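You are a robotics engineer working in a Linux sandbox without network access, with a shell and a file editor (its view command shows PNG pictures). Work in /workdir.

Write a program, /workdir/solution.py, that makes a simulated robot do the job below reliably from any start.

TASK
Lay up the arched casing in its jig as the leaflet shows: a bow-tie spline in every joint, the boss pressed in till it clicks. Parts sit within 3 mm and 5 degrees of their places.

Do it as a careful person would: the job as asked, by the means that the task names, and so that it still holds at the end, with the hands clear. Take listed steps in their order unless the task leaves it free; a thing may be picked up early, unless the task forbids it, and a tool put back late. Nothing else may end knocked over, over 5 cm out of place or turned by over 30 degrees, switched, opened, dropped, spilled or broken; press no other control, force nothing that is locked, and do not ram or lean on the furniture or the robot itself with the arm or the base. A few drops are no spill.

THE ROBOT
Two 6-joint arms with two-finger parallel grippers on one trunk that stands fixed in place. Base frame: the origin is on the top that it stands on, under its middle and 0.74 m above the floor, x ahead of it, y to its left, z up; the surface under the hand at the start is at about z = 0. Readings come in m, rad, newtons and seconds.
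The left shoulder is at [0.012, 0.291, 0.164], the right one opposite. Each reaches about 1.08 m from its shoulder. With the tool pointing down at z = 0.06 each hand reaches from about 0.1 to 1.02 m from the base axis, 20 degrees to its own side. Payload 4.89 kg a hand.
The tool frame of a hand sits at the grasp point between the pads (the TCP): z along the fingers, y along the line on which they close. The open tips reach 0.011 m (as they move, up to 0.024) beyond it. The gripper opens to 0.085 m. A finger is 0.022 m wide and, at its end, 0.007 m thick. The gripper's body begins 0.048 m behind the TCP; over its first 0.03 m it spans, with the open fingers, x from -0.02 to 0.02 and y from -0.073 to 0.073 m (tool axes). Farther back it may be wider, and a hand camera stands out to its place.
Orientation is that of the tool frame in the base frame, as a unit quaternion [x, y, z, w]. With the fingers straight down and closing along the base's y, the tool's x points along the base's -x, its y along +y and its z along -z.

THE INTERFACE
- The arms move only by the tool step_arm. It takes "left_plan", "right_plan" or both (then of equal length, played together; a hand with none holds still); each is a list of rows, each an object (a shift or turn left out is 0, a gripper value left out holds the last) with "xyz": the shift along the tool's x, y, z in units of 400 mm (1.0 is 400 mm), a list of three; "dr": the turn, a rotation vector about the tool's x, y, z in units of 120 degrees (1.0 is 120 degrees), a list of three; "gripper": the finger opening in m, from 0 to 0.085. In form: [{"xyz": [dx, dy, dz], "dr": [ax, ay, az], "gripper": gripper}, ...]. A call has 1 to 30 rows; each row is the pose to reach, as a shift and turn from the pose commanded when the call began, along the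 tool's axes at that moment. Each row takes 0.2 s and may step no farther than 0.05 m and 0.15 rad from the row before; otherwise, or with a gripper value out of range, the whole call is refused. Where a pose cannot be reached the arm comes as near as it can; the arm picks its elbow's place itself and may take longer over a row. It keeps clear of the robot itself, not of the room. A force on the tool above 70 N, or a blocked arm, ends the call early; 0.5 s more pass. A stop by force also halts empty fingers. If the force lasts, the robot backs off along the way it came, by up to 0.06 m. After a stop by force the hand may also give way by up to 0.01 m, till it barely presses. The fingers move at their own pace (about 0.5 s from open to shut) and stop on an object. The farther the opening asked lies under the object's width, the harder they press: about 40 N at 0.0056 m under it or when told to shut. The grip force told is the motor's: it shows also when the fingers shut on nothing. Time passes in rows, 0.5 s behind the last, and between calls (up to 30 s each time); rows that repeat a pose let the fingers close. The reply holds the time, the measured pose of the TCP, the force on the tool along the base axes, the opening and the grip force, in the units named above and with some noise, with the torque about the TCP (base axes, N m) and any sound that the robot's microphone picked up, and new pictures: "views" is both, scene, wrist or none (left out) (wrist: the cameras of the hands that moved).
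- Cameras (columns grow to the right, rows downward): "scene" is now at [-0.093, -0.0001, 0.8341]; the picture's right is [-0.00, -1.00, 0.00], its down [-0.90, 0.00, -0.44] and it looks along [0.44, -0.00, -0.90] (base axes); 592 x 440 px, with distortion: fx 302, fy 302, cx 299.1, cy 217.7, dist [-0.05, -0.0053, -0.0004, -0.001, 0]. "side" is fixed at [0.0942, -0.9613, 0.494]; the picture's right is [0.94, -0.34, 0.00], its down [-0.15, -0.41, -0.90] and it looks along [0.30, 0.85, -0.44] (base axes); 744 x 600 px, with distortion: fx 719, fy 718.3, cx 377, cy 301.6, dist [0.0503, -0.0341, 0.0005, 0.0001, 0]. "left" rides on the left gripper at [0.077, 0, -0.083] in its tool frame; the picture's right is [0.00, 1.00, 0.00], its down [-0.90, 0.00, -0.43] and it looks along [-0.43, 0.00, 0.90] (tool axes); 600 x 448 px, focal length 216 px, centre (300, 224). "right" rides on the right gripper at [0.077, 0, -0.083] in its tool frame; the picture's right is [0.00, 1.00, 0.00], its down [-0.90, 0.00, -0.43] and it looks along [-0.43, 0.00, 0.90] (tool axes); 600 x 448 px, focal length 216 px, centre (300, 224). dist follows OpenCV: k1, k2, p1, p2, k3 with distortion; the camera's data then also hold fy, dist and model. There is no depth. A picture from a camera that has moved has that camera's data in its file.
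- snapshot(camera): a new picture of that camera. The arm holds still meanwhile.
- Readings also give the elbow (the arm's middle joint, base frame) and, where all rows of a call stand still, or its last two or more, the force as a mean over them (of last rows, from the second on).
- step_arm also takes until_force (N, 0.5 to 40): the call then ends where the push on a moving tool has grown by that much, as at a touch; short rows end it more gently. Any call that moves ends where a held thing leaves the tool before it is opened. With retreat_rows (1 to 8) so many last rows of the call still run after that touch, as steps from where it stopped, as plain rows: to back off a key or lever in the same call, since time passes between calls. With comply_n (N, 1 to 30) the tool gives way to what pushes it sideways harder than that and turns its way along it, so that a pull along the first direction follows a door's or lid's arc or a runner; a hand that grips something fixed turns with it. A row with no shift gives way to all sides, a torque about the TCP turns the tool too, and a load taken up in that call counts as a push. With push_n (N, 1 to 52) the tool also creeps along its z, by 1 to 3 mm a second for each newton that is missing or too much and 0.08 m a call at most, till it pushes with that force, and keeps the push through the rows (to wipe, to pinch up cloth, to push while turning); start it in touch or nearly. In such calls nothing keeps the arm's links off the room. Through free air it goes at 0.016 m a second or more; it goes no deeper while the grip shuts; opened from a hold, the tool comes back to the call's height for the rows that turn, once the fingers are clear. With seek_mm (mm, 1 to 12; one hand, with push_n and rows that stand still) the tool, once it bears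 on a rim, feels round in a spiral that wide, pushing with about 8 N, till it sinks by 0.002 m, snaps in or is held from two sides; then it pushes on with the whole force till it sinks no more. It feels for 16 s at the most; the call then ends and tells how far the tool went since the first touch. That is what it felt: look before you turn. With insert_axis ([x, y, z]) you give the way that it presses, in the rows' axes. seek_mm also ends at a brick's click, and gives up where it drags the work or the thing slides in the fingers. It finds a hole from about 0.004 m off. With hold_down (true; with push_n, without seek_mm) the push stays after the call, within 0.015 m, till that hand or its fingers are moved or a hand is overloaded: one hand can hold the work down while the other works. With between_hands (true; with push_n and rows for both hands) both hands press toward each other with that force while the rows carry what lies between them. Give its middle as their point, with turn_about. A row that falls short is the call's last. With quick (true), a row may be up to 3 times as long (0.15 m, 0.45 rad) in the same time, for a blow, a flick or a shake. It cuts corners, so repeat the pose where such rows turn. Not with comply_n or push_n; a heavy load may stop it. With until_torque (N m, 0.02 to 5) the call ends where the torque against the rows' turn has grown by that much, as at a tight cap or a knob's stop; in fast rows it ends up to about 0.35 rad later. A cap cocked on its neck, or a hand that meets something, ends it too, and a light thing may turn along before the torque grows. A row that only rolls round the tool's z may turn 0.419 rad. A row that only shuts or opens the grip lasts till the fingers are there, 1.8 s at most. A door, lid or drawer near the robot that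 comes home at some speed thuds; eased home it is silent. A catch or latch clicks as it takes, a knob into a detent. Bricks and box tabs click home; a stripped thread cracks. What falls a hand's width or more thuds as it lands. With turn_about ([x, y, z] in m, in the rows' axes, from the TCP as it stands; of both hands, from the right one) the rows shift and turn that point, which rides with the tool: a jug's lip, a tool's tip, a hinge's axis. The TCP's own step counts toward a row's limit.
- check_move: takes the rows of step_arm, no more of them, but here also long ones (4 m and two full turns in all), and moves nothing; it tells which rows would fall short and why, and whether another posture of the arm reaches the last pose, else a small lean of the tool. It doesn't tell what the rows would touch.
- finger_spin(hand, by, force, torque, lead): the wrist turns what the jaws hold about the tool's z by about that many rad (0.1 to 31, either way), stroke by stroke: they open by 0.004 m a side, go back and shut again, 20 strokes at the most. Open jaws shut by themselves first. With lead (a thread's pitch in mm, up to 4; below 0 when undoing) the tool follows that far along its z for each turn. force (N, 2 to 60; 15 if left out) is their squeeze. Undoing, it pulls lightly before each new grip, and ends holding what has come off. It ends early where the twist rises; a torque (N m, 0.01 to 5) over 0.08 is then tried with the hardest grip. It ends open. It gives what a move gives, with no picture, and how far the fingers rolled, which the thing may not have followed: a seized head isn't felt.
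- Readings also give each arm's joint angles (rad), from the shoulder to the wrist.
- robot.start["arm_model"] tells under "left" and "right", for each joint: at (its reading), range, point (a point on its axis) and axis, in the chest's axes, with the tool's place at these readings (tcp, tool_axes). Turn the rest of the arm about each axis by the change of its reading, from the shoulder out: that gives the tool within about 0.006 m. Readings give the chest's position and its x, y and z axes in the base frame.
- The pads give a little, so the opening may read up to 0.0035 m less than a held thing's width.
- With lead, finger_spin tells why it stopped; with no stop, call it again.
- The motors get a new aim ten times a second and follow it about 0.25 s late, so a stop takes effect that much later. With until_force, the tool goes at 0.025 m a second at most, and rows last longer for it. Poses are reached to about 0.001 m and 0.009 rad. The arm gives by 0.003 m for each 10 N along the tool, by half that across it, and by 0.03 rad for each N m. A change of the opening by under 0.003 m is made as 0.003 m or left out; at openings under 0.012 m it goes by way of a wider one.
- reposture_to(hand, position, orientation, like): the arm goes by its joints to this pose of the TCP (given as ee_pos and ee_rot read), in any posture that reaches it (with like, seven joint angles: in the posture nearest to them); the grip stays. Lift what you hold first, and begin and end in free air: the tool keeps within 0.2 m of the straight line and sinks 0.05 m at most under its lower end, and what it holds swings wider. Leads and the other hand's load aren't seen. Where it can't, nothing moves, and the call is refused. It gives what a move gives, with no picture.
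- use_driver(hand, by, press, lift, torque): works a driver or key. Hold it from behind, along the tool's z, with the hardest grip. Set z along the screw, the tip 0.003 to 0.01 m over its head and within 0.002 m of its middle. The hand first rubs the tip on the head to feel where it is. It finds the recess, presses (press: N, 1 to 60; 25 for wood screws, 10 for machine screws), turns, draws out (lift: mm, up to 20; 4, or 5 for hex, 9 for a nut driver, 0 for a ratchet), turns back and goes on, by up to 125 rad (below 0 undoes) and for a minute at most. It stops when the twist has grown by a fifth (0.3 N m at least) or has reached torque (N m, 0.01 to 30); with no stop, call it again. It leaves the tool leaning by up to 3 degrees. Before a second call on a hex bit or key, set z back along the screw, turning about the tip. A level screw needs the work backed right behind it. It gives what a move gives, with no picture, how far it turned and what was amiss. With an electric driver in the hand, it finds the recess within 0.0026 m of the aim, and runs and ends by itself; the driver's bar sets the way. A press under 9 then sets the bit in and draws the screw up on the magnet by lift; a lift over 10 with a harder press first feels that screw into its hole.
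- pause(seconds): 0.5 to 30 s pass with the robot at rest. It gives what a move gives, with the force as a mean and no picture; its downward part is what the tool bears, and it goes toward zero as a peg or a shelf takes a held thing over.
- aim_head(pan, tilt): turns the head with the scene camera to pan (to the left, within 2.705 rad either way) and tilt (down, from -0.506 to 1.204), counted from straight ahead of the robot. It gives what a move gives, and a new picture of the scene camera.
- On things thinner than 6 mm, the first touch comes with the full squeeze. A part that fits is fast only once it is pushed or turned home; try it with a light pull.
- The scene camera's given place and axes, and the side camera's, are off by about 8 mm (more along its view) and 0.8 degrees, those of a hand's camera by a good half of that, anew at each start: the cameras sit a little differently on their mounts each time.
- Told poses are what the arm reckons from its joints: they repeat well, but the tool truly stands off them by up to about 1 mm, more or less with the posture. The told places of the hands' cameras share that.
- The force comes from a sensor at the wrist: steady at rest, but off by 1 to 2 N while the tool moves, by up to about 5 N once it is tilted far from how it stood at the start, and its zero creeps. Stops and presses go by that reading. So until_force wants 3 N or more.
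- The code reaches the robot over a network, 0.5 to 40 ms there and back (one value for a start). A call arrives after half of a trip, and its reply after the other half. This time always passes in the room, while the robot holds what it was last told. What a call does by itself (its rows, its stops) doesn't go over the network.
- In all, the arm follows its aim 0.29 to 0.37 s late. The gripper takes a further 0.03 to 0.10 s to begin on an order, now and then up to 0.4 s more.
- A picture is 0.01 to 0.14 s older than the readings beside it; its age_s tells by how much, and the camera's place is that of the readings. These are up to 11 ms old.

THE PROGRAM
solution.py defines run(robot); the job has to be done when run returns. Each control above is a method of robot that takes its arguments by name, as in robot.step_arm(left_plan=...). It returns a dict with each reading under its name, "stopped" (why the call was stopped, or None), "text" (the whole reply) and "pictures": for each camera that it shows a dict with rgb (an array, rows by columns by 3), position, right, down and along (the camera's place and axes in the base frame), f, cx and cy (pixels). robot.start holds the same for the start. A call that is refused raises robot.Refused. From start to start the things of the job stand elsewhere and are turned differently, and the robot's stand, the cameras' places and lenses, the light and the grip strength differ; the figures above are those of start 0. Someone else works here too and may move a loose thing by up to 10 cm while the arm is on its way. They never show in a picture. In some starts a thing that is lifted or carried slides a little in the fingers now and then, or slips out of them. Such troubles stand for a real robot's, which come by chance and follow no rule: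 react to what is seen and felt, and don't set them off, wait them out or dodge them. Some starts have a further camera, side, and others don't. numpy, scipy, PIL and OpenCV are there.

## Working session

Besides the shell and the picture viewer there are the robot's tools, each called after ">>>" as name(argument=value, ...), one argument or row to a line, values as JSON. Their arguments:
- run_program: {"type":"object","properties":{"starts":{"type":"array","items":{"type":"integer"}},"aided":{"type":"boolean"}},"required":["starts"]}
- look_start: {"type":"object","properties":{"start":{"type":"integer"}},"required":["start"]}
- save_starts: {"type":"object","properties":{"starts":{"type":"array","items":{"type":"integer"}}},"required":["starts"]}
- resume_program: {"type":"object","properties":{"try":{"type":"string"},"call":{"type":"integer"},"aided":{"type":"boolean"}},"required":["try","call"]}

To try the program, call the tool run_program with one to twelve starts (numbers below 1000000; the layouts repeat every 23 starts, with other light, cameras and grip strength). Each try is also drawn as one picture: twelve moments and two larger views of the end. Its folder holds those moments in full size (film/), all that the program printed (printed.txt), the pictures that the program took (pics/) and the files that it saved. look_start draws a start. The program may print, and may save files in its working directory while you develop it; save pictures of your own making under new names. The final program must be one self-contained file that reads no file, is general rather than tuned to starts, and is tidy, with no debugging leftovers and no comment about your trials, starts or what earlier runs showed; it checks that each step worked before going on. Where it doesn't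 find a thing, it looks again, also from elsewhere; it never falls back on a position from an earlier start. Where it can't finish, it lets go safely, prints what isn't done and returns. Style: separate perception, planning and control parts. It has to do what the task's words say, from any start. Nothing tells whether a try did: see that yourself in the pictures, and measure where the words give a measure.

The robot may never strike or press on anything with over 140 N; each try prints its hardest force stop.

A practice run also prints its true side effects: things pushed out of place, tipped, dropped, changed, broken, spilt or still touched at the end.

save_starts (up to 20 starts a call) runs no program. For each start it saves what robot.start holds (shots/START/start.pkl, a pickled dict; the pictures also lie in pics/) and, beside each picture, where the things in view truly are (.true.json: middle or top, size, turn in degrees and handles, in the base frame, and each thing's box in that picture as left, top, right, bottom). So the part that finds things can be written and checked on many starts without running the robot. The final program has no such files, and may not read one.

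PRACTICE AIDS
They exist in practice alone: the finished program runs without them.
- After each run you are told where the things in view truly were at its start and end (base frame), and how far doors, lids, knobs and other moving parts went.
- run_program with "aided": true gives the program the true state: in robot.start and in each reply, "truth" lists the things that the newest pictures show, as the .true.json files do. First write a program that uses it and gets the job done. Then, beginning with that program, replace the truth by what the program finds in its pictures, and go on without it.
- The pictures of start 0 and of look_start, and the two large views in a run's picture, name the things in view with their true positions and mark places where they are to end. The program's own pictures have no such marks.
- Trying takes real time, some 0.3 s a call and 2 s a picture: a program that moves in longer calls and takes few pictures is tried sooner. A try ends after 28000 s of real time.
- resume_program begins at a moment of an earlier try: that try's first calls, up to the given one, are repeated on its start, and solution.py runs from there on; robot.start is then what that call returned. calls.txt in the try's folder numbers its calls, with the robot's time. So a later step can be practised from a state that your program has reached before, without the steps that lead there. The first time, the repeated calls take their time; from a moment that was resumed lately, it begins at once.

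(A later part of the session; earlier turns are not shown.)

```bash
cd /workdir; cp -r src dev/src_v15; cat src/10_shapes.py src/20_robot.py
```

```text
"""Lay up the arched casing in its jig: keystone, imposts, segments, splines and boss, in the leaflet's order.

The file has five parts: models of the things and of the robot, perception, planning, control, and the job.
Lengths are in metres, angles in radians, and poses are 4x4 matrices in the base frame.
"""
import functools
import itertools
import re
from collections import namedtuple

import cv2
import numpy as np
from numpy.linalg import inv, norm
from scipy.spatial.transform import Rotation

HANDS = ("right", "left")
ALONG_X, ALONG_Y, UP = np.eye(3)
DEG = np.pi / 180


# ======================================================================================================
# Models: geometry, the things of the job, the robot
# ======================================================================================================

def rigid(shift=(0, 0, 0), turn=(0, 0, 0)):
    """The pose with this translation and rotation vector."""
    pose = np.eye(4)
    pose[:3, :3] = cv2.Rodrigues(np.array(turn, float))[0]
    pose[:3, 3] = shift
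    return pose


def about(point, turn):
    """A turn about a point."""
    return rigid(point, turn) @ rigid(-point)


def flat(x=0.0, y=0.0, z=0.0, yaw=0.0):
    """A pose that is turned about the vertical alone."""
    return rigid((x, y, z), (0, 0, yaw))


def moved(pose, shift):
    pose = pose.copy()
    pose[..., :3, 3] += shift
    return pose


def apply(pose, points):
    """Points taken from a pose's frame into the outer one; both may be batches."""
    return points @ pose[..., :3, :3].swapaxes(-1, -2) + pose[..., None, :3, 3]


def unit(vectors):
    return vectors / np.maximum(norm(vectors, axis=-1, keepdims=True), 1e-12)


def turn_between(a, b):
    """The rotation vector from pose a to pose b, in a's axes."""
    return Rotation.from_matrix(a[:3, :3].T @ b[:3, :3]).as_rotvec()


def tilt_of(pose):
    return np.arccos(np.clip(pose[2, 2], -1, 1))


def blend(a, b, share):
    """The pose that lies a share of the way from a to b."""
    return moved(a, share * (b[:3, 3] - a[:3, 3])) @ rigid(turn=share * turn_between(a, b))


def arc(radius, start, end, pieces):
    angles = np.linspace(start, end, pieces + 1)
    return radius * np.c_[np.cos(angles), np.sin(angles)]


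def mirrored(outline):
    return (np.asarray(outline) * [-1, 1])[::-1]


def both_sides(half):
    return np.vstack([half, mirrored(half)])


def widened(outline, by):
    """A counter-clockwise outline with its sides moved outward."""
    sides = unit(np.roll(outline, -1, 0) - outline)
    after = np.c_[sides[:, 1], -sides[:, 0]]
    before = np.roll(after, 1, 0)
    return outline + by * (after + before) / (1 + (after * before).sum(1))[:, None]


def at_height(outline, z):
    return np.c_[outline, np.full(len(outline), z)]


def rim(outline, z, closed=True):
    """The level edges along an outline."""
    corners = at_height(outline, z)
    edges = np.stack([corners, np.roll(corners, -1, 0)], 1)
    return edges if closed else edges[:-1]


def posts(corners, low, high):
    """The upright edges at some corners."""
    return np.stack([at_height(corners, low), at_height(corners, high)], 1)


def block(outline, low, high):
    """The corners of an upright prism."""
    return np.vstack([at_height(outline, low), at_height(outline, high)])


def box(low, high):
    return np.array(list(itertools.product(*zip(low, high))), float)


def fill(image, points, value):
    """Paint the convex hull of some pixel coordinates."""
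    hull = cv2.convexHull(np.clip(points, -5000, 5000).astype(np.float32))
    cv2.fillConvexPoly(image, np.round(hull * 16).astype(np.int32), value, shift=4)


def level(angle):
    """The level direction at an angle from x."""
    return np.array([np.cos(angle), np.sin(angle), 0])


# A way to hold a part: the point between the pads, the direction in which they close, the width, how awkward it is.
Grip = namedtuple("Grip", "centre closing width cost")


def with_offsets(grip, *offsets, width=None):
    """A grip, and the more awkward ones with the pads slid sideways along their faces."""
    across = np.cross(UP, grip.closing)
    return [grip] + [Grip(grip.centre + side * by * across, grip.closing, width or grip.width, grip.cost + 4 + 2 * k)
                     for k, by in enumerate(offsets) for side in (1, -1)]


class Shape:
    """A rigid thing in its own frame, standing on z = 0.

    edges: its visible edges; layers: (outline, bottom, top), later ones replacing earlier ones;
    blocks: convex pieces that cover it; turns: the yaws that leave it alike; twins: other turns about its
    centre that do; tips: the turns by which it can fall over; topples: turns from which it falls back flat;
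    sunk: how much of it ends up hidden in its place; proud: how far above that it is let go, to be pressed home.
    Its rests are its poses on a flat ground, its leans those against a step.
    """
    CELL = 0.00025

    def __init__(self, name, edges, layers, blocks, grips=(), turns=(0,), twins=(), tips=(), topples=(),
                 sunk=0.0, proud=0.0):
        self.name, self.edges, self.blocks = name, np.vstack(edges), blocks
        self.grips, self.turns, self.sunk, self.proud = grips, turns, sunk, proud
        self.corners = np.vstack(blocks)
        self.low, self.high = self.corners.min(0), self.corners.max(0)
        self.centre = (self.low + self.high) / 2
        self.radius = norm(self.corners - self.centre, axis=1).max()
        self.twins = [about(self.centre, turn) for turn in [*np.outer(turns, UP), *twins]]
        self.rests = [np.eye(4)] + [self._resting(turn) for turn in tips]
        self.leans = [self._resting(share * np.array(turn)) for turn in tips for share in (1 / 3, 2 / 3)]
        self.topples = [self._resting(turn) for turn in topples]
        columns, rows = ((self.high - self.low)[:2] / self.CELL).astype(int) + 5
        self.bottom, self.top = np.full((2, rows, columns), -1, np.float32)
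        for outline, bottom, top in layers:
            cells = np.round(self._cells(outline) * 16).astype(np.int32)
            cv2.fillPoly(self.bottom, [cells], float(max(bottom, self.edges[..., 2].min())), shift=4)
            cv2.fillPoly(self.top, [cells], float(top), shift=4)
        self.top = cv2.erode(self.top, np.ones((3, 3), np.uint8))
        highest = np.argwhere(self.top == self.top.max()).mean(0)[::-1]
        self.crown = np.r_[self.low[:2] + (highest - 2) * self.CELL, self.top.max()]

    def _cells(self, points):
        return (points[..., :2] - self.low[:2]) / self.CELL + 2

    def _resting(self, turn):
        pose = rigid(turn=turn)
        corners = apply(pose, self.corners)
        return moved(pose, -np.r_[apply(pose, self.centre[None])[0, :2], corners[:, 2].min()])

    def contains(self, points):
        """Which points, given in this shape's frame, lie within it."""
        cells = np.clip(np.round(self._cells(points)).astype(int), 0, np.array(self.top.shape[::-1]) - 1)
        cell, z = (cells[..., 1], cells[..., 0]), points[..., 2]
        return (z < self.top[cell] - 0.0002) & (z > self.bottom[cell] + 0.0002)

    def hides(self, points, eye):
        """Which points this shape hides from the eye, all given in its frame."""
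        rays = unit(eye - points) + 1e-9
        ends = (np.stack([self.low, self.high])[:, None] - points) / rays
        enter, leave = np.maximum(ends.min(0).max(1), 0.0008), ends.max(0).min(1)
        near = np.flatnonzero(enter < leave)
        steps = enter[near, None] + (leave - enter)[near, None] * np.linspace(0, 1, 30) ** 1.5
        hidden = np.zeros(len(points), bool)
        hidden[near] = self.contains(points[near, None] + rays[near, None] * steps[..., None]).any(1)
        return hidden


# Sizes of the jig and the parts. The jig's origin is the centre of the arch, and its y points to the keystone.
JIG_TOP, JIG_FLOOR = 0.024, 0.018
INNER, MIDDLE, OUTER = 0.128, 0.154, 0.180
THICK, POCKET_FLOOR, HEAD_TOP = 0.022, 0.012, 0.030
KEY_ANGLE, SEGMENT_ANGLE = 9 * DEG, 40.5 * DEG
KEY_MIDDLE, HOLE_MIDDLE = 0.1656, 0.1885
BOSS_STEM, BOSS_TOP = 0.009, 0.0197


def pocket(mouth, inward):
    """The outline of a half bow-tie that starts at mouth and runs at the angle inward."""
    along = np.array([np.cos(inward), np.sin(inward)])
    across = np.array([along[1], -along[0]])
    return mouth + np.array([[0.006, 0], [0.0105, 0.0184], [-0.0105, 0.0184], [-0.006, 0]]) @ [across, along]


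def make_jig():
    plate = both_sides([[0.2095, -0.066], [0.2095, 0.2216]])
    inner, outer = INNER - 0.0005, OUTER + 0.0005
    recess = both_sides(np.vstack([
        arc(inner, np.arcsin(0.126 / inner), 0.004, 16),
        [[0.1235, 0.0005], [0.1235, -0.0485], [0.1845, -0.0485], [0.1845, 0.0005]],
        arc(outer, 0.004, np.arccos(0.029 / outer), 16), [[0.033, 0.2055]]]))
    mouth = widened(recess, 0.0006)
    edges = [rim(plate, JIG_TOP), rim(plate, 0), rim(mouth, JIG_TOP - 0.0003), rim(recess, JIG_FLOOR + 0.0004)]
    return Shape("jig", edges, [(plate, 0, JIG_TOP), (mouth, 0, JIG_FLOOR)], [block(plate, 0, JIG_TOP)])


def make_keystone():
    def side(distance):
        return np.array([distance * np.tan(KEY_ANGLE) + 0.0001, distance - KEY_MIDDLE])

    foot, neck, crown = side(0.1262), side(0.1724), side(0.2053)
    notch = pocket(side(MIDDLE * np.cos(KEY_ANGLE)), np.pi - KEY_ANGLE)
    body, head = both_sides([foot, crown]), both_sides([neck, crown])
    flank = np.vstack([foot, notch[::-1], neck])
    hole = arc(0.0077, np.pi / 8, 2 * np.pi + np.pi / 8, 8)[:-1] + [0, HOLE_MIDDLE - KEY_MIDDLE]
    edges = [rim(np.vstack([mirrored(flank), flank]), THICK, False), rim(widened(head, -0.0003), HEAD_TOP - 0.0016),
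             rim(widened(head, -0.0015), HEAD_TOP), rim(hole, HEAD_TOP), rim(body, 0.0007),
             rim(notch, POCKET_FLOOR), rim(mirrored(notch), POCKET_FLOOR),
             posts(body[[0, 3]], 0.001, THICK - 0.001), posts(body[1:3], 0.001, HEAD_TOP - 0.001)]
    layers = [(body, 0, THICK), (head, 0, HEAD_TOP - 0.0016), (widened(head, -0.0015), 0, HEAD_TOP),
              (hole, 0, 0.02), (notch, 0, POCKET_FLOOR), (mirrored(notch), 0, POCKET_FLOOR)]
    grips = with_offsets(Grip((0, 0, 0.012), ALONG_Y, 0.079, 0), 0.008) + [Grip((0, 0.006, 0.012), ALONG_X, 0.058, 2)]
    tips = [np.pi / 2 * level(angle * DEG) for angle in (0, 81, 180, -81)] + [170.5 * DEG * ALONG_X]
    return Shape("keystone", edges, layers, [block(body, 0, THICK), block(head, 0, HEAD_TOP)], grips,
                 tips=tips, sunk=JIG_TOP - JIG_FLOOR)


def make_impost():
    body = both_sides([[0.03, -0.024], [0.03, 0.024]])
    notch = pocket(np.array([0, 0.024]), -np.pi / 2)
    edges = [rim(np.vstack([body[:2], notch[::-1], body[2:]]), THICK), rim(widened(body, -0.0005), 0.0005),
             rim(notch, POCKET_FLOOR), posts(body, 0.001, THICK - 0.001), posts(notch, POCKET_FLOOR, THICK - 0.001)]
    grips = (with_offsets(Grip((0, 0, 0.011), ALONG_X, 0.060, 0), 0.012)
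             + with_offsets(Grip((0, 0, 0.011), ALONG_Y, 0.048, 0.2), 0.016))
    tips = [np.pi / 2 * level(angle * DEG) for angle in (0, 90, 180, -90)] + [np.pi * ALONG_X]
    return Shape("impost", edges, [(body, 0, THICK), (notch, 0, POCKET_FLOOR)], [block(body, 0, THICK)], grips,
                 tips=tips, sunk=JIG_TOP - JIG_FLOOR)


def make_segment():
    end = (np.pi - SEGMENT_ANGLE) / 2
    outer, inner = (arc(radius, end, np.pi - end, 6) - [0, MIDDLE] for radius in (OUTER + 0.0002, INNER))
    notch = pocket((outer[0] + inner[0]) / 2, end + np.pi / 2)
    body, face = np.vstack([outer, inner[::-1]]), np.vstack([inner[0], notch[::-1], outer[0]])
    edges = [rim(np.vstack([face, outer[1:-1], mirrored(face), inner[-2:0:-1]]), THICK), rim(body, 0.001),
             rim(notch, POCKET_FLOOR), rim(mirrored(notch), POCKET_FLOOR),
             posts(both_sides(notch[[0, 3]]), POCKET_FLOOR, THICK - 0.001),
             posts(body[[0, 6, 7, 13]], 0.001, THICK - 0.001)]
    layers = [(body, 0, THICK), (notch, 0, POCKET_FLOOR), (mirrored(notch), 0, POCKET_FLOOR)]
    blocks = [block(np.vstack([outer[k:k + 2], inner[k:k + 2]]), 0, THICK) for k in range(6)]
    grips = [Grip(MIDDLE * (radial - ALONG_Y) + 0.011 * UP, radial, 0.0525, k ** 2)
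             for k in range(-2, 3) for radial in [level((90 - 5 * k) * DEG)]]
    grips += [grip._replace(closing=UP, width=THICK) for grip in grips[::2]]
    sides = np.array([level(angle) for angle in (0, end, -end, np.pi - SEGMENT_ANGLE / 12, np.pi + SEGMENT_ANGLE / 12)])
    return Shape("segment", edges, layers, blocks, grips, tips=[*(np.pi / 2 * sides), np.pi * ALONG_X],
                 topples=50 * DEG * sides, sunk=JIG_TOP - JIG_FLOOR)


def make_spline():
    body = both_sides([[0.01, -0.018], [0.00555, 0], [0.01, 0.018]])
    edges = [rim(body, 0.0233), rim(body, 0.002), posts(body[[0, 2, 3, 5]], 0.002, 0.023)]
    blocks = [block(body[[0, 1, 4, 5]], 0, 0.024), block(body[1:5], 0, 0.024)]
    grips = (with_offsets(Grip((0, 0, 0.012), ALONG_Y, 0.036, 0), 0.006, 0.01)
             + with_offsets(Grip((0, 0, 0.012), ALONG_X, 0.0166, 1), 0.011, width=0.02)
             + [Grip((0, 0, 0.012), UP, 0.024, 0)])
    return Shape("spline", edges, [(body, 0.002, 0.0233)], blocks, grips, turns=(0, np.pi),
                 twins=np.pi * np.eye(3)[:2], tips=np.pi / 2 * np.eye(3)[:2], sunk=THICK - POCKET_FLOOR)


def make_boss():
    cap, stem, dome = (arc(radius, 0, 2 * np.pi, sides)[:-1]
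                       for radius, sides in ((0.0139, 16), (0.0065, 8), (0.0051, 8)))
    grips = [grip for angle in np.arange(6) * np.pi / 6
             for grip in with_offsets(Grip((0, 0, 0.014), level(angle), 0.027, 0), 0.006)]
    return Shape("boss", [rim(cap, BOSS_TOP), rim(dome, BOSS_TOP), rim(cap, BOSS_STEM), rim(stem, 0.0005)],
                 [(cap, BOSS_STEM, BOSS_TOP), (stem, 0, BOSS_TOP)],
                 [block(cap, BOSS_STEM, BOSS_TOP), block(stem, 0, BOSS_STEM)], grips,
                 turns=np.arange(12) * np.pi / 6, twins=np.outer(np.arange(0, 360, 2) * DEG, UP),
                 tips=np.outer([46, 90, 180], DEG * ALONG_X), sunk=BOSS_STEM, proud=0.004)


def make_leaflet():
    corners = np.array([[x, y, z] for x in (-0.21, 0.21) for y, z in ((0, 0), (0.177, 0.265), (0.193, 0))])
    return Shape("leaflet", [corners[[[0, 1], [1, 4], [4, 3], [3, 0]]]], [], [corners])


JIG, LEAFLET = make_jig(), make_leaflet()
KEYSTONE, IMPOST, SEGMENT, SPLINE, BOSS = make_keystone(), make_impost(), make_segment(), make_spline(), make_boss()
PART_SHAPES = (SEGMENT, KEYSTONE, IMPOST, SPLINE, BOSS)


class Thing:
    """A shape at a pose, and from how far it was last measured."""

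    def __init__(self, shape, pose, seen_from=np.inf):
        self.shape, self.pose, self.seen_from = shape, pose, seen_from

    @property
    def middle(self):
        return apply(self.pose, self.shape.centre[None])[0]

    @property
    def blocks(self):
        return [apply(self.pose, corners) for corners in self.shape.blocks]

    @property
    def corners(self):
        return apply(self.pose, self.shape.corners)

    @property
    def crown(self):
        return apply(self.pose, self.shape.crown[None])[0]

    @property
    def upright(self):
        return tilt_of(self.pose) < 20 * DEG

    @property
    def propped(self):
        """Whether it lies on, or leans against, something else than the table."""
        off_rest = min(abs(tilt_of(self.pose) - tilt_of(rest)) for rest in self.shape.rests)
        return self.corners[:, 2].min() > 0.008 or off_rest > 7 * DEG


class Slot:
    """A place in the jig: its pose in the jig's frame, the slots it joins, and the part in it, if any."""

    def __init__(self, name, shape, pose, mates=()):
        self.name, self.shape, self.pose, self.mates, self.part = name, shape, pose, mates, None


def along_arch(by):
    """A segment's pose, in its own frame, after it has slid a short way along its recess."""
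    return flat(by, 0, 0, -by / MIDDLE)


def misfits(shape):
    """How a part can miss its place, in that place's frame: slid along the arch, or caught on its pocket's rim."""
    if shape is SPLINE:
        length = shape.high[1] - shape.low[1]
        return [flat(z=shape.sunk)] + [moved(about(side * length / 2 * ALONG_Y, -side * shape.sunk / length * ALONG_X),
                                             -0.002 * side * ALONG_Y) for side in (1, -1)]
    return [along_arch(by) for by in (0.003, -0.003) if shape is SEGMENT]


def make_slots():
    """The places in the leaflet's order."""
    def on_arch(angle, z):
        return flat(MIDDLE * np.cos(angle), MIDDLE * np.sin(angle), z, angle - np.pi / 2)

    keystone = Slot("keystone", KEYSTONE, flat(0, KEY_MIDDLE, JIG_FLOOR))
    imposts, segments, splines = [], [], []
    for side, sign, foot in (("right", 1, 0), ("left", -1, np.pi)):
        impost = Slot(f"{side} impost", IMPOST, flat(sign * MIDDLE, -0.024, JIG_FLOOR))
        lower = Slot(f"lower {side} segment", SEGMENT, on_arch(foot + sign * 0.5 * SEGMENT_ANGLE, JIG_FLOOR), [impost])
        upper = Slot(f"upper {side} segment", SEGMENT, on_arch(foot + sign * 1.5 * SEGMENT_ANGLE, JIG_FLOOR),
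                     [lower, keystone])
        chain = [impost, lower, upper, keystone]
        for k, joint in enumerate(("bottom", "middle", "top")):
            pose = on_arch(foot + sign * k * SEGMENT_ANGLE, JIG_FLOOR + POCKET_FLOOR) @ flat(yaw=np.pi / 2)
            splines.append(Slot(f"{joint} {side} spline", SPLINE, pose, chain[k:k + 2]))
        imposts.append(impost)
        segments += [lower, upper]
    boss = Slot("boss", BOSS, flat(0, HOLE_MIDDLE, JIG_FLOOR + HEAD_TOP - BOSS_STEM), [keystone])
    return [keystone] + imposts + segments + splines + [boss]


# An arm's posture is given by six numbers that stay well-behaved when they are interpolated: the shoulder's
# pan, the TCP's reach along the arm's plane, the TCP's height, the wrist's pitch, its yaw, and the tool's roll.
# The left arm is the mirror image of the right one.
ARM_BASE = np.array([0.06, -0.42, 0.164])
UPPER_ARM, FOREARM, WRIST_OFFSET, WRIST_LINK, TOOL_LENGTH = 0.425, 0.392, 0.134, 0.1, 0.242
JOINT_LOW = np.array([-2.93, -1.6, 0.3, -1.1, 0.3, -3.0])
JOINT_HIGH = np.array([2.93, 1.9, 2.84, 4.7, 2.84, 3.0])
SIDE = {"right": np.array([1.0, 1.0, 1.0]), "left": np.array([1.0, -1.0, 1.0])}
CAMERA_IN_TOOL = np.array([[0, -0.9026, -0.4305, 0.077], [1, 0, 0, 0], [0, -0.4305, 0.9026, -0.083], [0, 0, 0, 1]])
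WIDEST, PAD_HALF_WIDTH = 0.085, 0.011
MAST_FOOT = [block(arc(0.05, 0, 2 * np.pi, 12), 0, 0.045), box((-0.09, -0.027, 0), (0.065, 0.027, 0.1))]
MAST = np.vstack([box((-0.13, -0.027, 0.08), (-0.02, 0.027, 0.1)), box((-0.2, -0.027, 0.7), (-0.12, 0.027, 0.75))])


def arm_foot(hand):
    return ARM_BASE * SIDE[hand] * [1, 1, 0]


def _sided(hand, pose):
    """Poses mirrored between the right arm's side and this hand's."""
    flip = np.r_[SIDE[hand], 1]
    return pose * flip * flip[:, None]


def posture_for(hand, tools):
    """The postures that put the tool at these poses (not numbers where there is none)."""
    tools = _sided(hand, tools)
    x, z, tcp = tools[..., :3, 0], tools[..., :3, 2], tools[..., :3, 3] - ARM_BASE
    wrist = tcp - TOOL_LENGTH * z
    with np.errstate(invalid="ignore"):
        pan = np.arctan2(wrist[..., 1], wrist[..., 0]) - np.arcsin(WRIST_OFFSET / norm(wrist[..., :2], axis=-1))
    out = np.stack([np.cos(pan), np.sin(pan), 0 * pan], -1)
    pitch = np.arctan2(-(z * out).sum(-1), -z[..., 2])
    back = np.sin(pitch)[..., None] * UP - np.cos(pitch)[..., None] * out
    yaw = np.arccos(np.clip((z * np.cross(UP, out)).sum(-1), -1, 1))
    roll = np.arctan2((x * np.cross(z, back)).sum(-1), (x * back).sum(-1))
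    return np.stack([pan, (tcp * out).sum(-1), tools[..., 2, 3], pitch, yaw, roll], -1)


class Arm:
    """One arm in a batch of postures: its tool poses, its joint angles, and its links as capsules.

    The links are: base, shoulder, upper arm, forearm, three wrists, gripper, camera, knuckles, two fingers.
    """
    RADII = np.array([0.06, 0.04, 0.05, 0.038, 0.04, 0.04, 0.04, 0.04, 0.0, 0.033, 0.014, 0.014])

    def __init__(self, hand, postures, gap=WIDEST):
        self.hand, self.gap = hand, gap
        pan, reach, height, pitch, yaw, roll = np.atleast_2d(postures).T[..., None]
        out = np.hstack([np.cos(pan), np.sin(pan), 0 * pan])
        side = np.cross(UP, out)
        forward = np.cos(pitch) * out - np.sin(pitch) * UP
        z = np.cos(yaw) * side - np.sin(yaw) * (np.sin(pitch) * out + np.cos(pitch) * UP)
        x = -np.cos(roll) * forward - np.sin(roll) * np.cross(z, forward)
        y = np.cross(z, x)
        tcp = ARM_BASE * [1, 1, 0] + reach * out + (WRIST_OFFSET + TOOL_LENGTH * np.cos(yaw)) * side + height * UP
        wrist3 = tcp - TOOL_LENGTH * z
        wrist2 = wrist3 - WRIST_LINK * forward
        ahead, above = ((wrist2 - ARM_BASE) * out).sum(1, keepdims=True), wrist2[:, 2:] - ARM_BASE[2]
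        with np.errstate(invalid="ignore"):
            bend = np.arccos((ahead ** 2 + above ** 2 - UPPER_ARM ** 2 - FOREARM ** 2) / (2 * UPPER_ARM * FOREARM))
        lean = np.arctan2(ahead, above) - np.arctan2(FOREARM * np.sin(bend), UPPER_ARM + FOREARM * np.cos(bend))
        self.joints = np.hstack([pan, lean, bend, lean + bend - pitch, yaw, roll])
        self.reachable = ((self.joints > JOINT_LOW) & (self.joints < JOINT_HIGH)).all(1)
        tools = np.tile(np.eye(4), (len(tcp), 1, 1))
        tools[:, :3] = np.stack([x, y, z, tcp], -1)
        self.tools = _sided(hand, tools)

        shoulder, upper = ARM_BASE + 0.138 * side, np.sin(lean) * out + np.cos(lean) * UP
        elbow, wrist1 = shoulder + UPPER_ARM * upper - 0.131 * side, wrist2 - 0.127 * side
        base, spread = ARM_BASE + 0 * tcp, (np.reshape(gap, (-1, 1)) / 2 + 0.008) * y
        camera, knuckles = tcp + 0.098 * x - 0.102 * z, tcp - 0.053 * z
        links = [(base - 0.1 * UP, base + 0.02 * UP), (shoulder - 0.1 * side, shoulder + 0.02 * side),
                 (shoulder, shoulder + 0.4 * upper), (elbow, wrist1), (wrist1 - 0.02 * side, wrist1 + 0.12 * side),
                 (wrist2 - 0.01 * forward, wrist2 + 0.11 * forward), (wrist3 - 0.02 * z, wrist3 + 0.06 * z),
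                 (tcp - 0.15 * z, tcp - 0.095 * z), (camera - 0.01 * y, camera + 0.01 * y),
                 (knuckles - spread, knuckles + spread),
                 (tcp + spread - 0.03 * z, tcp + spread), (tcp - spread - 0.03 * z, tcp - spread)]
        self.links = np.nan_to_num(np.moveaxis(np.array(links), 2, 0) * SIDE[hand])


def tip_reach(gap):
    """How far the fingertips stand out beyond the TCP at an opening."""
    return np.interp(gap, [0, 0.02, 0.036, 0.05, 0.06, 0.075, 0.085],
                     [0.024, 0.0242, 0.0229, 0.0211, 0.019, 0.0148, 0.0108])


def gripper_blocks(gap):
    """The gripper as eight-cornered blocks in the tool's frame: the two tapering fingers first, the camera last."""
    inside, tip = gap / 2, tip_reach(gap)
    finger = box((-PAD_HALF_WIDTH, inside, tip), (PAD_HALF_WIDTH, inside + 0.007, tip - 0.044))
    finger[1::2] = box((-0.0145, inside, tip), (0.0145, inside + 0.031, tip - 0.044))[1::2]
    knuckle = box((-0.0195, inside + 0.002, -0.09), (0.0195, inside + 0.032, tip - 0.044))
    return [corners * [1, side, 1] for corners in (finger, knuckle) for side in (1, -1)] + [
        box((-0.022, -0.045, -0.09), (0.022, 0.045, -0.046)), box((-0.038, -0.038, -0.16), (0.038, 0.038, -0.06)),
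        box((0.04, -0.026, -0.125), (0.11, 0.026, -0.074))]


def robot_blocks(arm, camera):
    """Convex pieces that cover an arm as the named camera sees it."""
    blocks = [apply(arm.tools[0], corners) for corners in gripper_blocks(arm.gap)[:-1 if camera == arm.hand else None]]
    ball = unit(np.vstack([box((-1, -1, -1), (1, 1, 1)), np.eye(3), -np.eye(3)]))
    elbow = np.array([arm.links[0, 2, 1], arm.links[0, 3, 0]])
    for ends, radius in zip([elbow, *arm.links[0]], (0.105, 0.08, 0.085, 0.07, 0.06, 0.06, 0.06, 0.055)):
        blocks.append(np.vstack([end + radius * ball for end in ends]))
    return blocks + [block(arm_foot(arm.hand)[:2] + arc(0.082, 0, 2 * np.pi, 12), 0, 0.1)]
```

```bash
cd /workdir; cat src/30_vision.py
```

```text
# ======================================================================================================
# Perception: pictures, edge fits, the search for things, and the map of the table
# ======================================================================================================

GAMMA = 2.2


class View:
    """One picture, with where its camera was and which pixels the robot covers."""

    def __init__(self, picture, mount, blocks):
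        rgb = np.ascontiguousarray(picture["rgb"])
        self.focal = np.array([picture["f"], picture.get("fy") or picture["f"]], float)
        self.centre = np.array([picture["cx"], picture["cy"]]) - 0.5
        if picture.get("dist") is not None:
            lens = np.vstack([np.c_[np.diag(self.focal), self.centre], UP])
            rgb = cv2.undistort(rgb, lens, np.array(picture["dist"], float))
        axes = Rotation.from_matrix(np.stack([picture["right"], picture["down"], picture["along"]], 1))
        self.told = rigid(picture["position"], axes.as_rotvec())
        self.pose = self.told @ mount
        self.size = np.array(rgb.shape[1::-1])
        self.light = (rgb.astype(np.float32) + 10) ** GAMMA
        self.colour = np.log(cv2.GaussianBlur(rgb.astype(np.float32), (0, 0), 0.8) + 5)
        self.warmth = self.colour[..., 0] - self.colour[..., 2]
        robot = self.outline(blocks)
        robot[:2], robot[-2:], robot[:, :2], robot[:, -2:] = 1, 1, 1, 1
        self.covered = grown(robot, 2)

    @property
    def eye(self):
        return self.pose[:3, 3]

    def edginess(self):
        """Per pixel, from 0 to 1: how clearly an edge runs through it."""
        return np.clip((norm(np.gradient(self.colour, axis=(0, 1)), axis=(0, 3)) - 0.08) / 0.12, 0, 1)

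    def to_pixels(self, in_camera):
        return self.centre + self.focal * in_camera[..., :2] / np.maximum(in_camera[..., 2:], 1e-3)

    def project(self, points):
        return self.to_pixels(apply(inv(self.pose), points))

    def on_plane(self, pixels, z):
        """Where the rays through these pixels meet the level plane at z (far away if they do not)."""
        rays = np.c_[(pixels - self.centre) / self.focal, np.ones(len(pixels))] @ self.pose[:3, :3].T
        return self.eye + rays * (z - self.eye[2]) / np.minimum(rays[:, 2:], -1e-3)

    def sample(self, image, pixels, outside):
        """An image's values at some pixels, and a given value where they are out of the frame."""
        at = np.round(np.clip(pixels, -1, self.size)).astype(int)
        inside = ((at >= 0) & (at < self.size)).all(-1)
        return np.where(inside, image[at[..., 1] * inside, at[..., 0] * inside], outside)

    def resample(self, image, points):
        """What an image of this view shows at a grid of points in the room."""
        return cv2.remap(image.astype(np.float32), self.project(points).astype(np.float32), None, cv2.INTER_LINEAR)

    def outline(self, blocks):
        """The mask of the pixels that these convex blocks cover."""
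        mask, near = np.zeros(self.size[::-1], np.uint8), 0.02
        for corners in blocks:
            corners = apply(inv(self.pose), corners)
            front, behind = corners[corners[:, 2] > near], corners[corners[:, 2] <= near, None]
            if len(front):
                cuts = front + (behind - front) * (front[:, 2:] - near) / (front[:, 2:] - behind[..., 2:])
                fill(mask, self.to_pixels(np.vstack([front, cuts.reshape(-1, 3)])), 1)
        return mask

    def table_warmth(self):
        """The commonest of the bluish colours, or None if there is little blue to be seen."""
        counts, levels = np.histogram(self.warmth[~self.covered & (self.colour[..., 2] > 4)], 40, (-0.8, 0))
        warm = np.median(self.warmth[self.warmth > np.percentile(self.warmth, 90)])
        counts = np.convolve(counts, [1, 2, 1], "same") * (levels[1:] < warm - 0.5)
        peaks = np.flatnonzero((counts > max(8000, 0.3 * counts.max())) & (counts >= np.roll(counts, -1)))
        return levels[peaks[0]] + 0.01 if len(peaks) else None


# Points on a shape, the pixels at which their edges were found, the edges' normals there, and how clear they are.
Matches = namedtuple("Matches", "points pixels normals strength")


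def match_edges(view, shape, in_camera, others, reach):
    """Pair points on a shape's visible edges with the nearest clear edges of the picture."""
    ends = apply(in_camera, shape.edges)
    ahead = (ends[..., 2] > 0.02).all(1)
    ends = view.to_pixels(ends)
    counts = np.minimum(np.round(norm(ends[:, 1] - ends[:, 0], axis=1) / 3.5), 120).astype(int) * ahead
    edge = np.repeat(np.arange(len(counts)), counts)
    share = (np.arange(len(edge)) - np.repeat(np.cumsum(counts) - counts, counts) + 0.7) / (counts[edge] + 0.4)
    points = shape.edges[edge, 0] + share[:, None] * (shape.edges[edge, 1] - shape.edges[edge, 0])
    pixels = view.to_pixels(apply(in_camera, points))
    seen = ~view.sample(view.covered, pixels, True)
    for other, other_in_camera in [(shape, in_camera)] + [(o.shape, inv(view.pose) @ o.pose) for o in others]:
        back = inv(other_in_camera)
        seen[seen] = ~other.hides(apply(back @ in_camera, points[seen]), back[:3, 3])
    points, pixels, along = points[seen], pixels[seen], unit(ends[edge[seen], 1] - ends[edge[seen], 0])
    normals = along[:, ::-1] * [-1, 1]
    if not len(points):
        return Matches(points, pixels, normals, np.zeros(0))

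    offsets, stretch = np.arange(-reach - 1, reach + 1.1, 0.5), np.arange(-1.5, 1.6)
    grid = (pixels[:, None, None] + normals[:, None, None] * offsets[:, None, None]
            + along[:, None, None] * stretch[:, None]).astype(np.float32).reshape(len(points), -1, 2)
    light = cv2.remap(view.light, grid, None, cv2.INTER_CUBIC, borderMode=cv2.BORDER_REPLICATE)
    light = np.maximum(light.reshape(len(points), len(offsets), -1, 3).mean(2), 100)
    # Blur acts on linear light, so an edge is placed in that; how clear it is shows better in compressed tones.
    slope, contrast = (norm(tones[:, 2:] - tones[:, :-2], axis=2) for tones in (light, 10 * light ** (0.5 / GAMMA)))
    before, here, after, contrast = slope[:, :-2], slope[:, 1:-1], slope[:, 2:], contrast[:, 1:-1]
    merit = contrast * ((here >= after) & (here > before)) * np.exp(-2 * (offsets[2:-2] / reach) ** 2)
    best = np.arange(len(points)), merit.argmax(1)
    bend = np.minimum(before[best] - 2 * here[best] + after[best], -1e-6)
    found = offsets[2:-2][best[1]] + np.clip(0.25 * (before[best] - after[best]) / bend, -0.5, 0.5)
    strength = np.clip((contrast[best] - 1) / 4, 0, 1) * (merit[best] > 0)
    return Matches(points, pixels + normals * found[:, None], normals, strength)


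def fit_edges(sights, arrange, spread, reaches):
    """Find the parameters that lay shapes' edges on the edges in pictures.

    sights: (view, shape, things that may hide it); arrange(x) gives each shape's pose in its camera's frame;
    spread: how far from zero each parameter is expected to be. Returns them and the share of edges confirmed.
    """
    spread, x = np.array(spread, float), np.zeros(len(spread))
    for reach in reaches:
        matches = [match_edges(view, shape, pose, others, reach)
                   for (view, shape, others), pose in zip(sights, arrange(x * spread))]
        strength = np.concatenate([m.strength for m in matches])
        if len(strength) < 12:
            return x * spread, 0.0

        def misses(at):
            return np.concatenate([((view.to_pixels(apply(pose, m.points)) - m.pixels) * m.normals).sum(1)
                                   for (view, _, _), pose, m in zip(sights, arrange(at * spread), matches)])

        miss, step = misses(x), np.zeros(len(x))
        slopes = np.stack([misses(x + nudge) - miss for nudge in 0.01 * np.eye(len(x))], 1) / 0.01
        for tolerance in np.geomspace(reach / 2, reach / 5, 6):
            weighted = slopes.T * strength / (1 + ((miss + slopes @ step) / tolerance) ** 2)
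            step = -np.linalg.solve(weighted @ slopes + np.eye(len(x)), weighted @ miss + x)
        x = x + step
    return x * spread, float(np.mean(strength * np.exp(-(2 * misses(x) / reaches[-1]) ** 2)))


FREE_SPREAD = [0.003, 0.003, 0.003, 0.08, 0.08, 0.08]


def level_spread(shift, turn):
    """The spread for the fit of a thing that stays on its ground."""
    return [shift, shift, 1e-4, 1e-4, 1e-4, turn]


def search_reaches(view, point, slack):
    """Narrowing search distances in pixels, for edges near a point that may be off by slack."""
    pixel = apply(inv(view.pose), point[None])[0, 2] / view.focal[0]
    finest = np.clip(0.0013 / pixel, 2, 3.5)
    reaches = np.geomspace(np.clip(slack / pixel, finest + 0.5, 16), finest, 3 + int(slack > 0.003))
    return np.r_[reaches, finest]


def fit_group(views, group, others, pivot, spread, slack):
    """The common move of some things that fits some pictures best, and the share of their edges confirmed.

    The spread is that of shifts along and turns about the axes of the pivot, which is a pose.
    """
    def move(x):
        return pivot @ rigid(x[:3], x[3:]) @ inv(pivot)

    pairs = list(itertools.product(views, group))
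    sights = [(view, thing.shape, [other for other in group + others if other is not thing]) for view, thing in pairs]
    x, support = fit_edges(sights, lambda x: [inv(view.pose) @ move(x) @ thing.pose for view, thing in pairs],
                           spread, search_reaches(views[0], pivot[:3, 3], slack))
    return move(x), support


def fit_thing(views, thing, others, spread, slack, axes=np.eye(4)):
    """The pose near a thing's assumed one that fits some pictures best, and the share of its edges confirmed."""
    move, support = fit_group(views, [thing], others, moved(axes, thing.middle - axes[:3, 3]), spread, slack)
    return move @ thing.pose, support


def grown(mask, pixels):
    """A mask widened by some pixels, or narrowed if they are negative."""
    change = cv2.dilate if pixels > 0 else cv2.erode
    return change(mask.astype(np.uint8), np.ones((2 * abs(pixels) + 1,) * 2, np.uint8)) > 0


def yaws_of(shape, rest):
    """The yaws to try for a shape that lies in one of its ways."""
    return np.arange(0, 2 * np.pi / (len(shape.turns) if rest is shape.rests[0] else 1) - 0.01, 7.5 * DEG)


def plane_grid(low, high, cell, z):
    """Rows and columns of points on a level plane."""
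    return np.stack(np.meshgrid(np.arange(low[0], high[0], cell), np.arange(low[1], high[1], cell), [z]), -1)[:, :, 0]


def silhouette_guesses(view, signed, blob, shape, rest, cell, floor=0.0):
    """Poses whose silhouettes match a blob in a map of thing (+1), ground (-1) and unknown (0), best first.

    The map and the silhouettes are compared on the level plane through the thing's middle.
    """
    height = floor + Thing(shape, rest).middle[2]
    patch = view.on_plane(np.argwhere(blob)[:, ::-1], height)[:, :2]
    low, high = patch.min(0) - shape.radius - 0.02, patch.max(0) + shape.radius + 0.02
    window = view.resample(signed, plane_grid(low, high, cell, height))

    def slid(pose):
        shadows = [view.on_plane(view.project(corners), height)[:, :2] / cell for corners in Thing(shape, pose).blocks]
        corner = np.vstack(shadows).min(0) - 4
        size = np.ceil(np.vstack(shadows).max(0) + 5 - corner).astype(int)[::-1]
        if (size >= window.shape).any():
            return 0.0, pose
        inside = np.zeros(size, np.uint8)
        for shadow in shadows:
            fill(inside, shadow - corner, 1)
        ring, inside = grown(inside, 3) & (inside == 0), grown(inside, -1)
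        template = (inside / inside.sum() - ring / ring.sum()).astype(np.float32) / 2
        _, score, _, best = cv2.minMaxLoc(cv2.matchTemplate(window, template, cv2.TM_CCORR))
        return score, moved(pose, np.r_[low + (best - corner) * cell, 0])

    poses = [flat(z=floor, yaw=yaw) @ rest for yaw in yaws_of(shape, rest)]
    scored = [slid(moved(pose, np.r_[(low + high) / 2 - Thing(shape, pose).middle[:2], 0])) for pose in poses]
    if height - floor > 0.02:
        # The silhouette of a tall thing changes with its place, so it is drawn once more where it was found.
        scored = [slid(pose) for _, pose in scored]
    return sorted(peaks_of(scored), key=lambda guess: -guess[0])


def peaks_of(scored):
    """Of scored guesses that go round in yaw, those that beat their neighbours."""
    scores = np.array([score for score, _ in scored])
    peaks = (scores >= np.roll(scores, 1)) & (scores >= np.roll(scores, -1))
    return [guess for guess, peak in zip(scored, peaks) if peak]


def outline_guesses(view, known, centre, shape, floor):
    """Scored poses near a point at which a shape's top edges lie on edges that the known things do not explain.

    Directions are compared as complex numbers with the angle doubled, so that it does not matter which side is darker.
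    """
    cell, half = 0.001, 0.1 + shape.radius
    explained = view.covered.astype(np.uint8)
    for thing in known:
        ends = np.clip(view.project(apply(thing.pose, thing.shape.edges)), -5000, 5000)
        cv2.polylines(explained, np.round(ends).astype(np.int32), False, 1, 2)
    edges = shape.edges[shape.edges[..., 2].min(1) > shape.high[2] - 0.009]
    grid = plane_grid(centre - half, centre + half, cell, floor + edges[..., 2].mean())
    down, right = np.gradient(view.resample(view.colour, grid), axis=(0, 1))
    field = ((right + 1j * down) ** 2).sum(2)
    field *= (view.resample(1 - explained, grid) > 0.5) / (np.abs(field) + 0.03 ** 2)
    field = cv2.GaussianBlur(np.dstack([field.real, field.imag]).astype(np.float32), (0, 0), 1.2)

    ends = edges[..., 0] + 1j * edges[..., 1]
    ends = ends[np.abs(ends[:, 1] - ends[:, 0]) > cell]
    strokes = [np.linspace(a, b, int(abs(b - a) / cell)) for a, b in ends]
    points = np.concatenate(strokes)
    normals = np.repeat(-np.exp(2j * np.angle(ends[:, 1] - ends[:, 0])), [len(stroke) for stroke in strokes])
    middle, scored = int(np.abs(points).max() / cell) + 1, []
    for yaw in yaws_of(shape, shape.rests[0]):
        at, values = points * np.exp(1j * yaw) / cell + middle * (1 + 1j), normals * np.exp(2j * yaw) / len(points)
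        template = np.zeros((2 * middle + 1, 2 * middle + 1, 2), np.float32)
        np.add.at(template, tuple(np.round([at.imag, at.real]).astype(int)), np.c_[values.real, values.imag])
        _, score, _, best = cv2.minMaxLoc(cv2.matchTemplate(field, template, cv2.TM_CCORR))
        scored.append((score, flat(*(centre[:2] - half + (np.array(best) + middle) * cell), floor, yaw)))
    return peaks_of(scored)


def silhouette_check(view, signed, thing):
    """Of a thing's silhouette: the share that can be judged, the share of that which is ground,
    and the share of its surroundings into which it might go on (wood, or hidden by the robot or the frame)."""
    outline = view.outline(thing.blocks)
    within, ring = signed[grown(outline, -1)], grown(outline, 4) & ~grown(outline, 1)
    if not within.any():
        return 0.0, 0.0, 0.0
    corners = view.project(thing.corners)
    in_frame = min(1.0, outline.sum() / cv2.contourArea(cv2.convexHull(corners.astype(np.float32))) + 0.15)
    clutter = np.mean((signed[ring] > 0) + 0.5 * view.covered[ring])
    return in_frame * np.mean(within != 0), np.mean(within[within != 0] < 0), clutter


def edges_explained(view, thing, others):
    """Of the picture's edges within a thing's silhouette, the share that lies on the thing's own edges."""
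    points = match_edges(view, thing.shape, inv(view.pose) @ thing.pose, others, 2).points
    columns, rows = np.round(view.project(apply(thing.pose, points))).astype(int).T
    blank = np.ones(view.covered.shape, np.uint8)
    blank[rows, columns] = 0
    edges = view.edginess * (grown(view.outline(thing.blocks), 2) & ~view.covered)
    return edges[cv2.distanceTransform(blank, cv2.DIST_L2, 3) < 2.5].sum() / (edges.sum() + 1e-6)


def blobs_of(mask, least):
    """The connected regions of a mask, largest first."""
    _, labels, stats, _ = cv2.connectedComponentsWithStats(
        cv2.morphologyEx(mask.astype(np.uint8), cv2.MORPH_OPEN, np.ones((3, 3), np.uint8)))
    return [labels == k for k in 1 + np.argsort(-stats[1:, cv2.CC_STAT_AREA]) if stats[k, cv2.CC_STAT_AREA] >= least]


def find_table(view, table_warmth):
    """The corners of the blue table top."""
    blue = blobs_of((view.warmth < table_warmth + 0.12) & ~view.covered & (view.colour[..., 2] > 3.6), 1500)
    if not blue:
        return None
    points = view.on_plane(np.argwhere(np.any(blue, 0))[::7, ::-1], 0)[:, :2]
    return cv2.boxPoints(cv2.minAreaRect(points[norm(points, axis=1) < 1.1].astype(np.float32)))


def find_jig(view, table_warmth, table):
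    """The jig, as the plate-sized patch of wood on the table, the way round that its recess fits."""
    on_table = view.outline([at_height(table, 0)]) > 0
    signed = np.clip((view.warmth - table_warmth - 0.5) / 0.15, -1, 1) * ~view.covered
    fits = []
    for blob in blobs_of((signed > 0) & on_table, 2500)[:2]:
        for score, pose in silhouette_guesses(view, signed, blob, JIG, JIG.rests[0], 0.005)[:2]:
            if score > 0.6:
                fits.append(fit_thing([view], Thing(JIG, pose), [], [0.02, 0.02, 0.01, 0.01, 0.01, 0.1], 0.03))
    if not fits:
        return None
    pose = max(fits, key=lambda fit: fit[1])[0]
    origin, aside = view.on_plane(view.project(apply(pose, np.array([[0, 0, JIG_TOP], [0.1, 0, JIG_TOP]]))), JIG_TOP)
    return Thing(JIG, flat(*origin[:2], 0, np.arctan2(*(aside - origin)[1::-1])))


def find_leaflet(view, table_warmth, table):
    """The leaflet, as the pale leaning board whose lower borders stand against the blue of the table."""
    excess = view.warmth - table_warmth
    pale = (np.abs(excess - 0.35) < 0.2) & (view.colour[..., 1] > np.median(view.colour[..., 1]))
    signed = cv2.GaussianBlur((pale.astype(np.float32) - (excess < 0.13)) * ~view.covered, (0, 0), 1.5)

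    def border(inset):
        slope = unit(LEAFLET.corners[1] - LEAFLET.corners[0])
        foot = [np.array([x, 0, 0]) + inset * slope for x in np.linspace(-0.19, 0.19, 16)]
        return np.array(foot + [np.array([side * (0.21 - inset), 0, 0]) + up * slope
                                for side in (-1, 1) for up in np.linspace(0.02, 0.14, 8)])

    def score(places):
        poses = np.array([flat(x, y, 0, yaw) for x, y, yaw in places])
        inside, outside = (view.sample(signed, view.project(apply(poses, border(inset))), 0) for inset in (0.01, -0.01))
        return (inside - outside).mean(1) / 2

    (near, right), (far, left) = table.min(0), table.max(0)
    places = np.array(list(itertools.product(np.arange(near, far, 0.012), np.arange(right + 0.2, left - 0.2, 0.02),
                                             np.arange(-110, -69, 5) * DEG)))
    for step in ((0.004, 0.006, 1.5 * DEG), (0.0015, 0.002, 0.5 * DEG)):
        places = places[score(places).argmax()] + np.array(list(itertools.product(range(-4, 5), repeat=3))) * step
    x, y, yaw = places[score(places).argmax()]
    return Thing(LEAFLET, flat(x, y, 0, yaw)) if score(places).max() > 0.4 else None


def calibrate(views, mount, jig, jig_spread, reaches):
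    """How a camera sits on its mount, and where the jig is, from pictures of the jig."""
    def results(x):
        return mount @ rigid(x[:3], x[3:6]), jig.pose @ flat(x[6], x[7], 0, x[8])

    def arrange(x):
        seat, pose = results(x)
        return [inv(view.told @ seat) @ pose for view in views]

    spread = [0.006] * 3 + [0.01] * 3 + [jig_spread, jig_spread, 2 * jig_spread]
    x, support = fit_edges([(view, JIG, []) for view in views], arrange, spread, reaches)
    return *results(x), support


def calibrate_coarsely(views, jig):
    """A first calibration, for a jig that may be centimetres off: it is tried at places ever farther about."""
    fits = []
    for x, y in sorted(itertools.product(0.02 * np.arange(-2, 3), repeat=2), key=norm):
        fits.append(calibrate(views, np.eye(4), Thing(JIG, flat(x, y) @ jig.pose), 0.02, (45, 30, 20, 14, 10, 6, 4)))
        if fits[-1][2] > 0.8:
            break
    return max(fits, key=lambda fit: fit[2])


def measure_hold(view, tool, shape, hold, width):
    """How a carried part sits in the fingers, as the tool's pose in its frame; None if it cannot be made out."""
    closing = tool[:3, 1]
    down = unit(closing * closing[2] - UP)
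    axes = np.eye(4)
    axes[:3, :3] = np.c_[np.cross(closing, down), closing, down]
    pads = tool @ flat(z=tip_reach(width) - 0.008)

    def fit(sag, swing, spread, slack):
        guess = moved(pads @ rigid(turn=(0, swing, 0)) @ inv(pads) @ tool @ inv(hold), sag * down)
        pose, support = fit_thing([view], Thing(shape, guess), [], spread, slack, axes)
        return support, inv(pose) @ tool

    steady = fit(0, 0, [0.0004, 0.0002, 0.0004, 0.003, 0.005, 0.005], 0.0015)
    sagged = [fit(sag, 0, [0.0003, 0.0002, 0.002, 0.003, 0.005, 0.005], 0.002) for sag in (0.002, 0.005, 0.008)]
    swung = [fit(sag, swing, [0.002, 0.0003, 0.002, 0.005, 0.06, 0.02], 0.003)
             for sag in (0, 0.004) for swing in (0, 0.12, -0.12, 0.25, -0.25)]
    doubts = [0] + [0.05] * len(sagged) + [0.3] * len(swung)
    (support, found), _ = max(zip([steady] + sagged + swung, doubts), key=lambda pair: pair[0][0] - pair[1])
    return found if support > 0.35 else None
```

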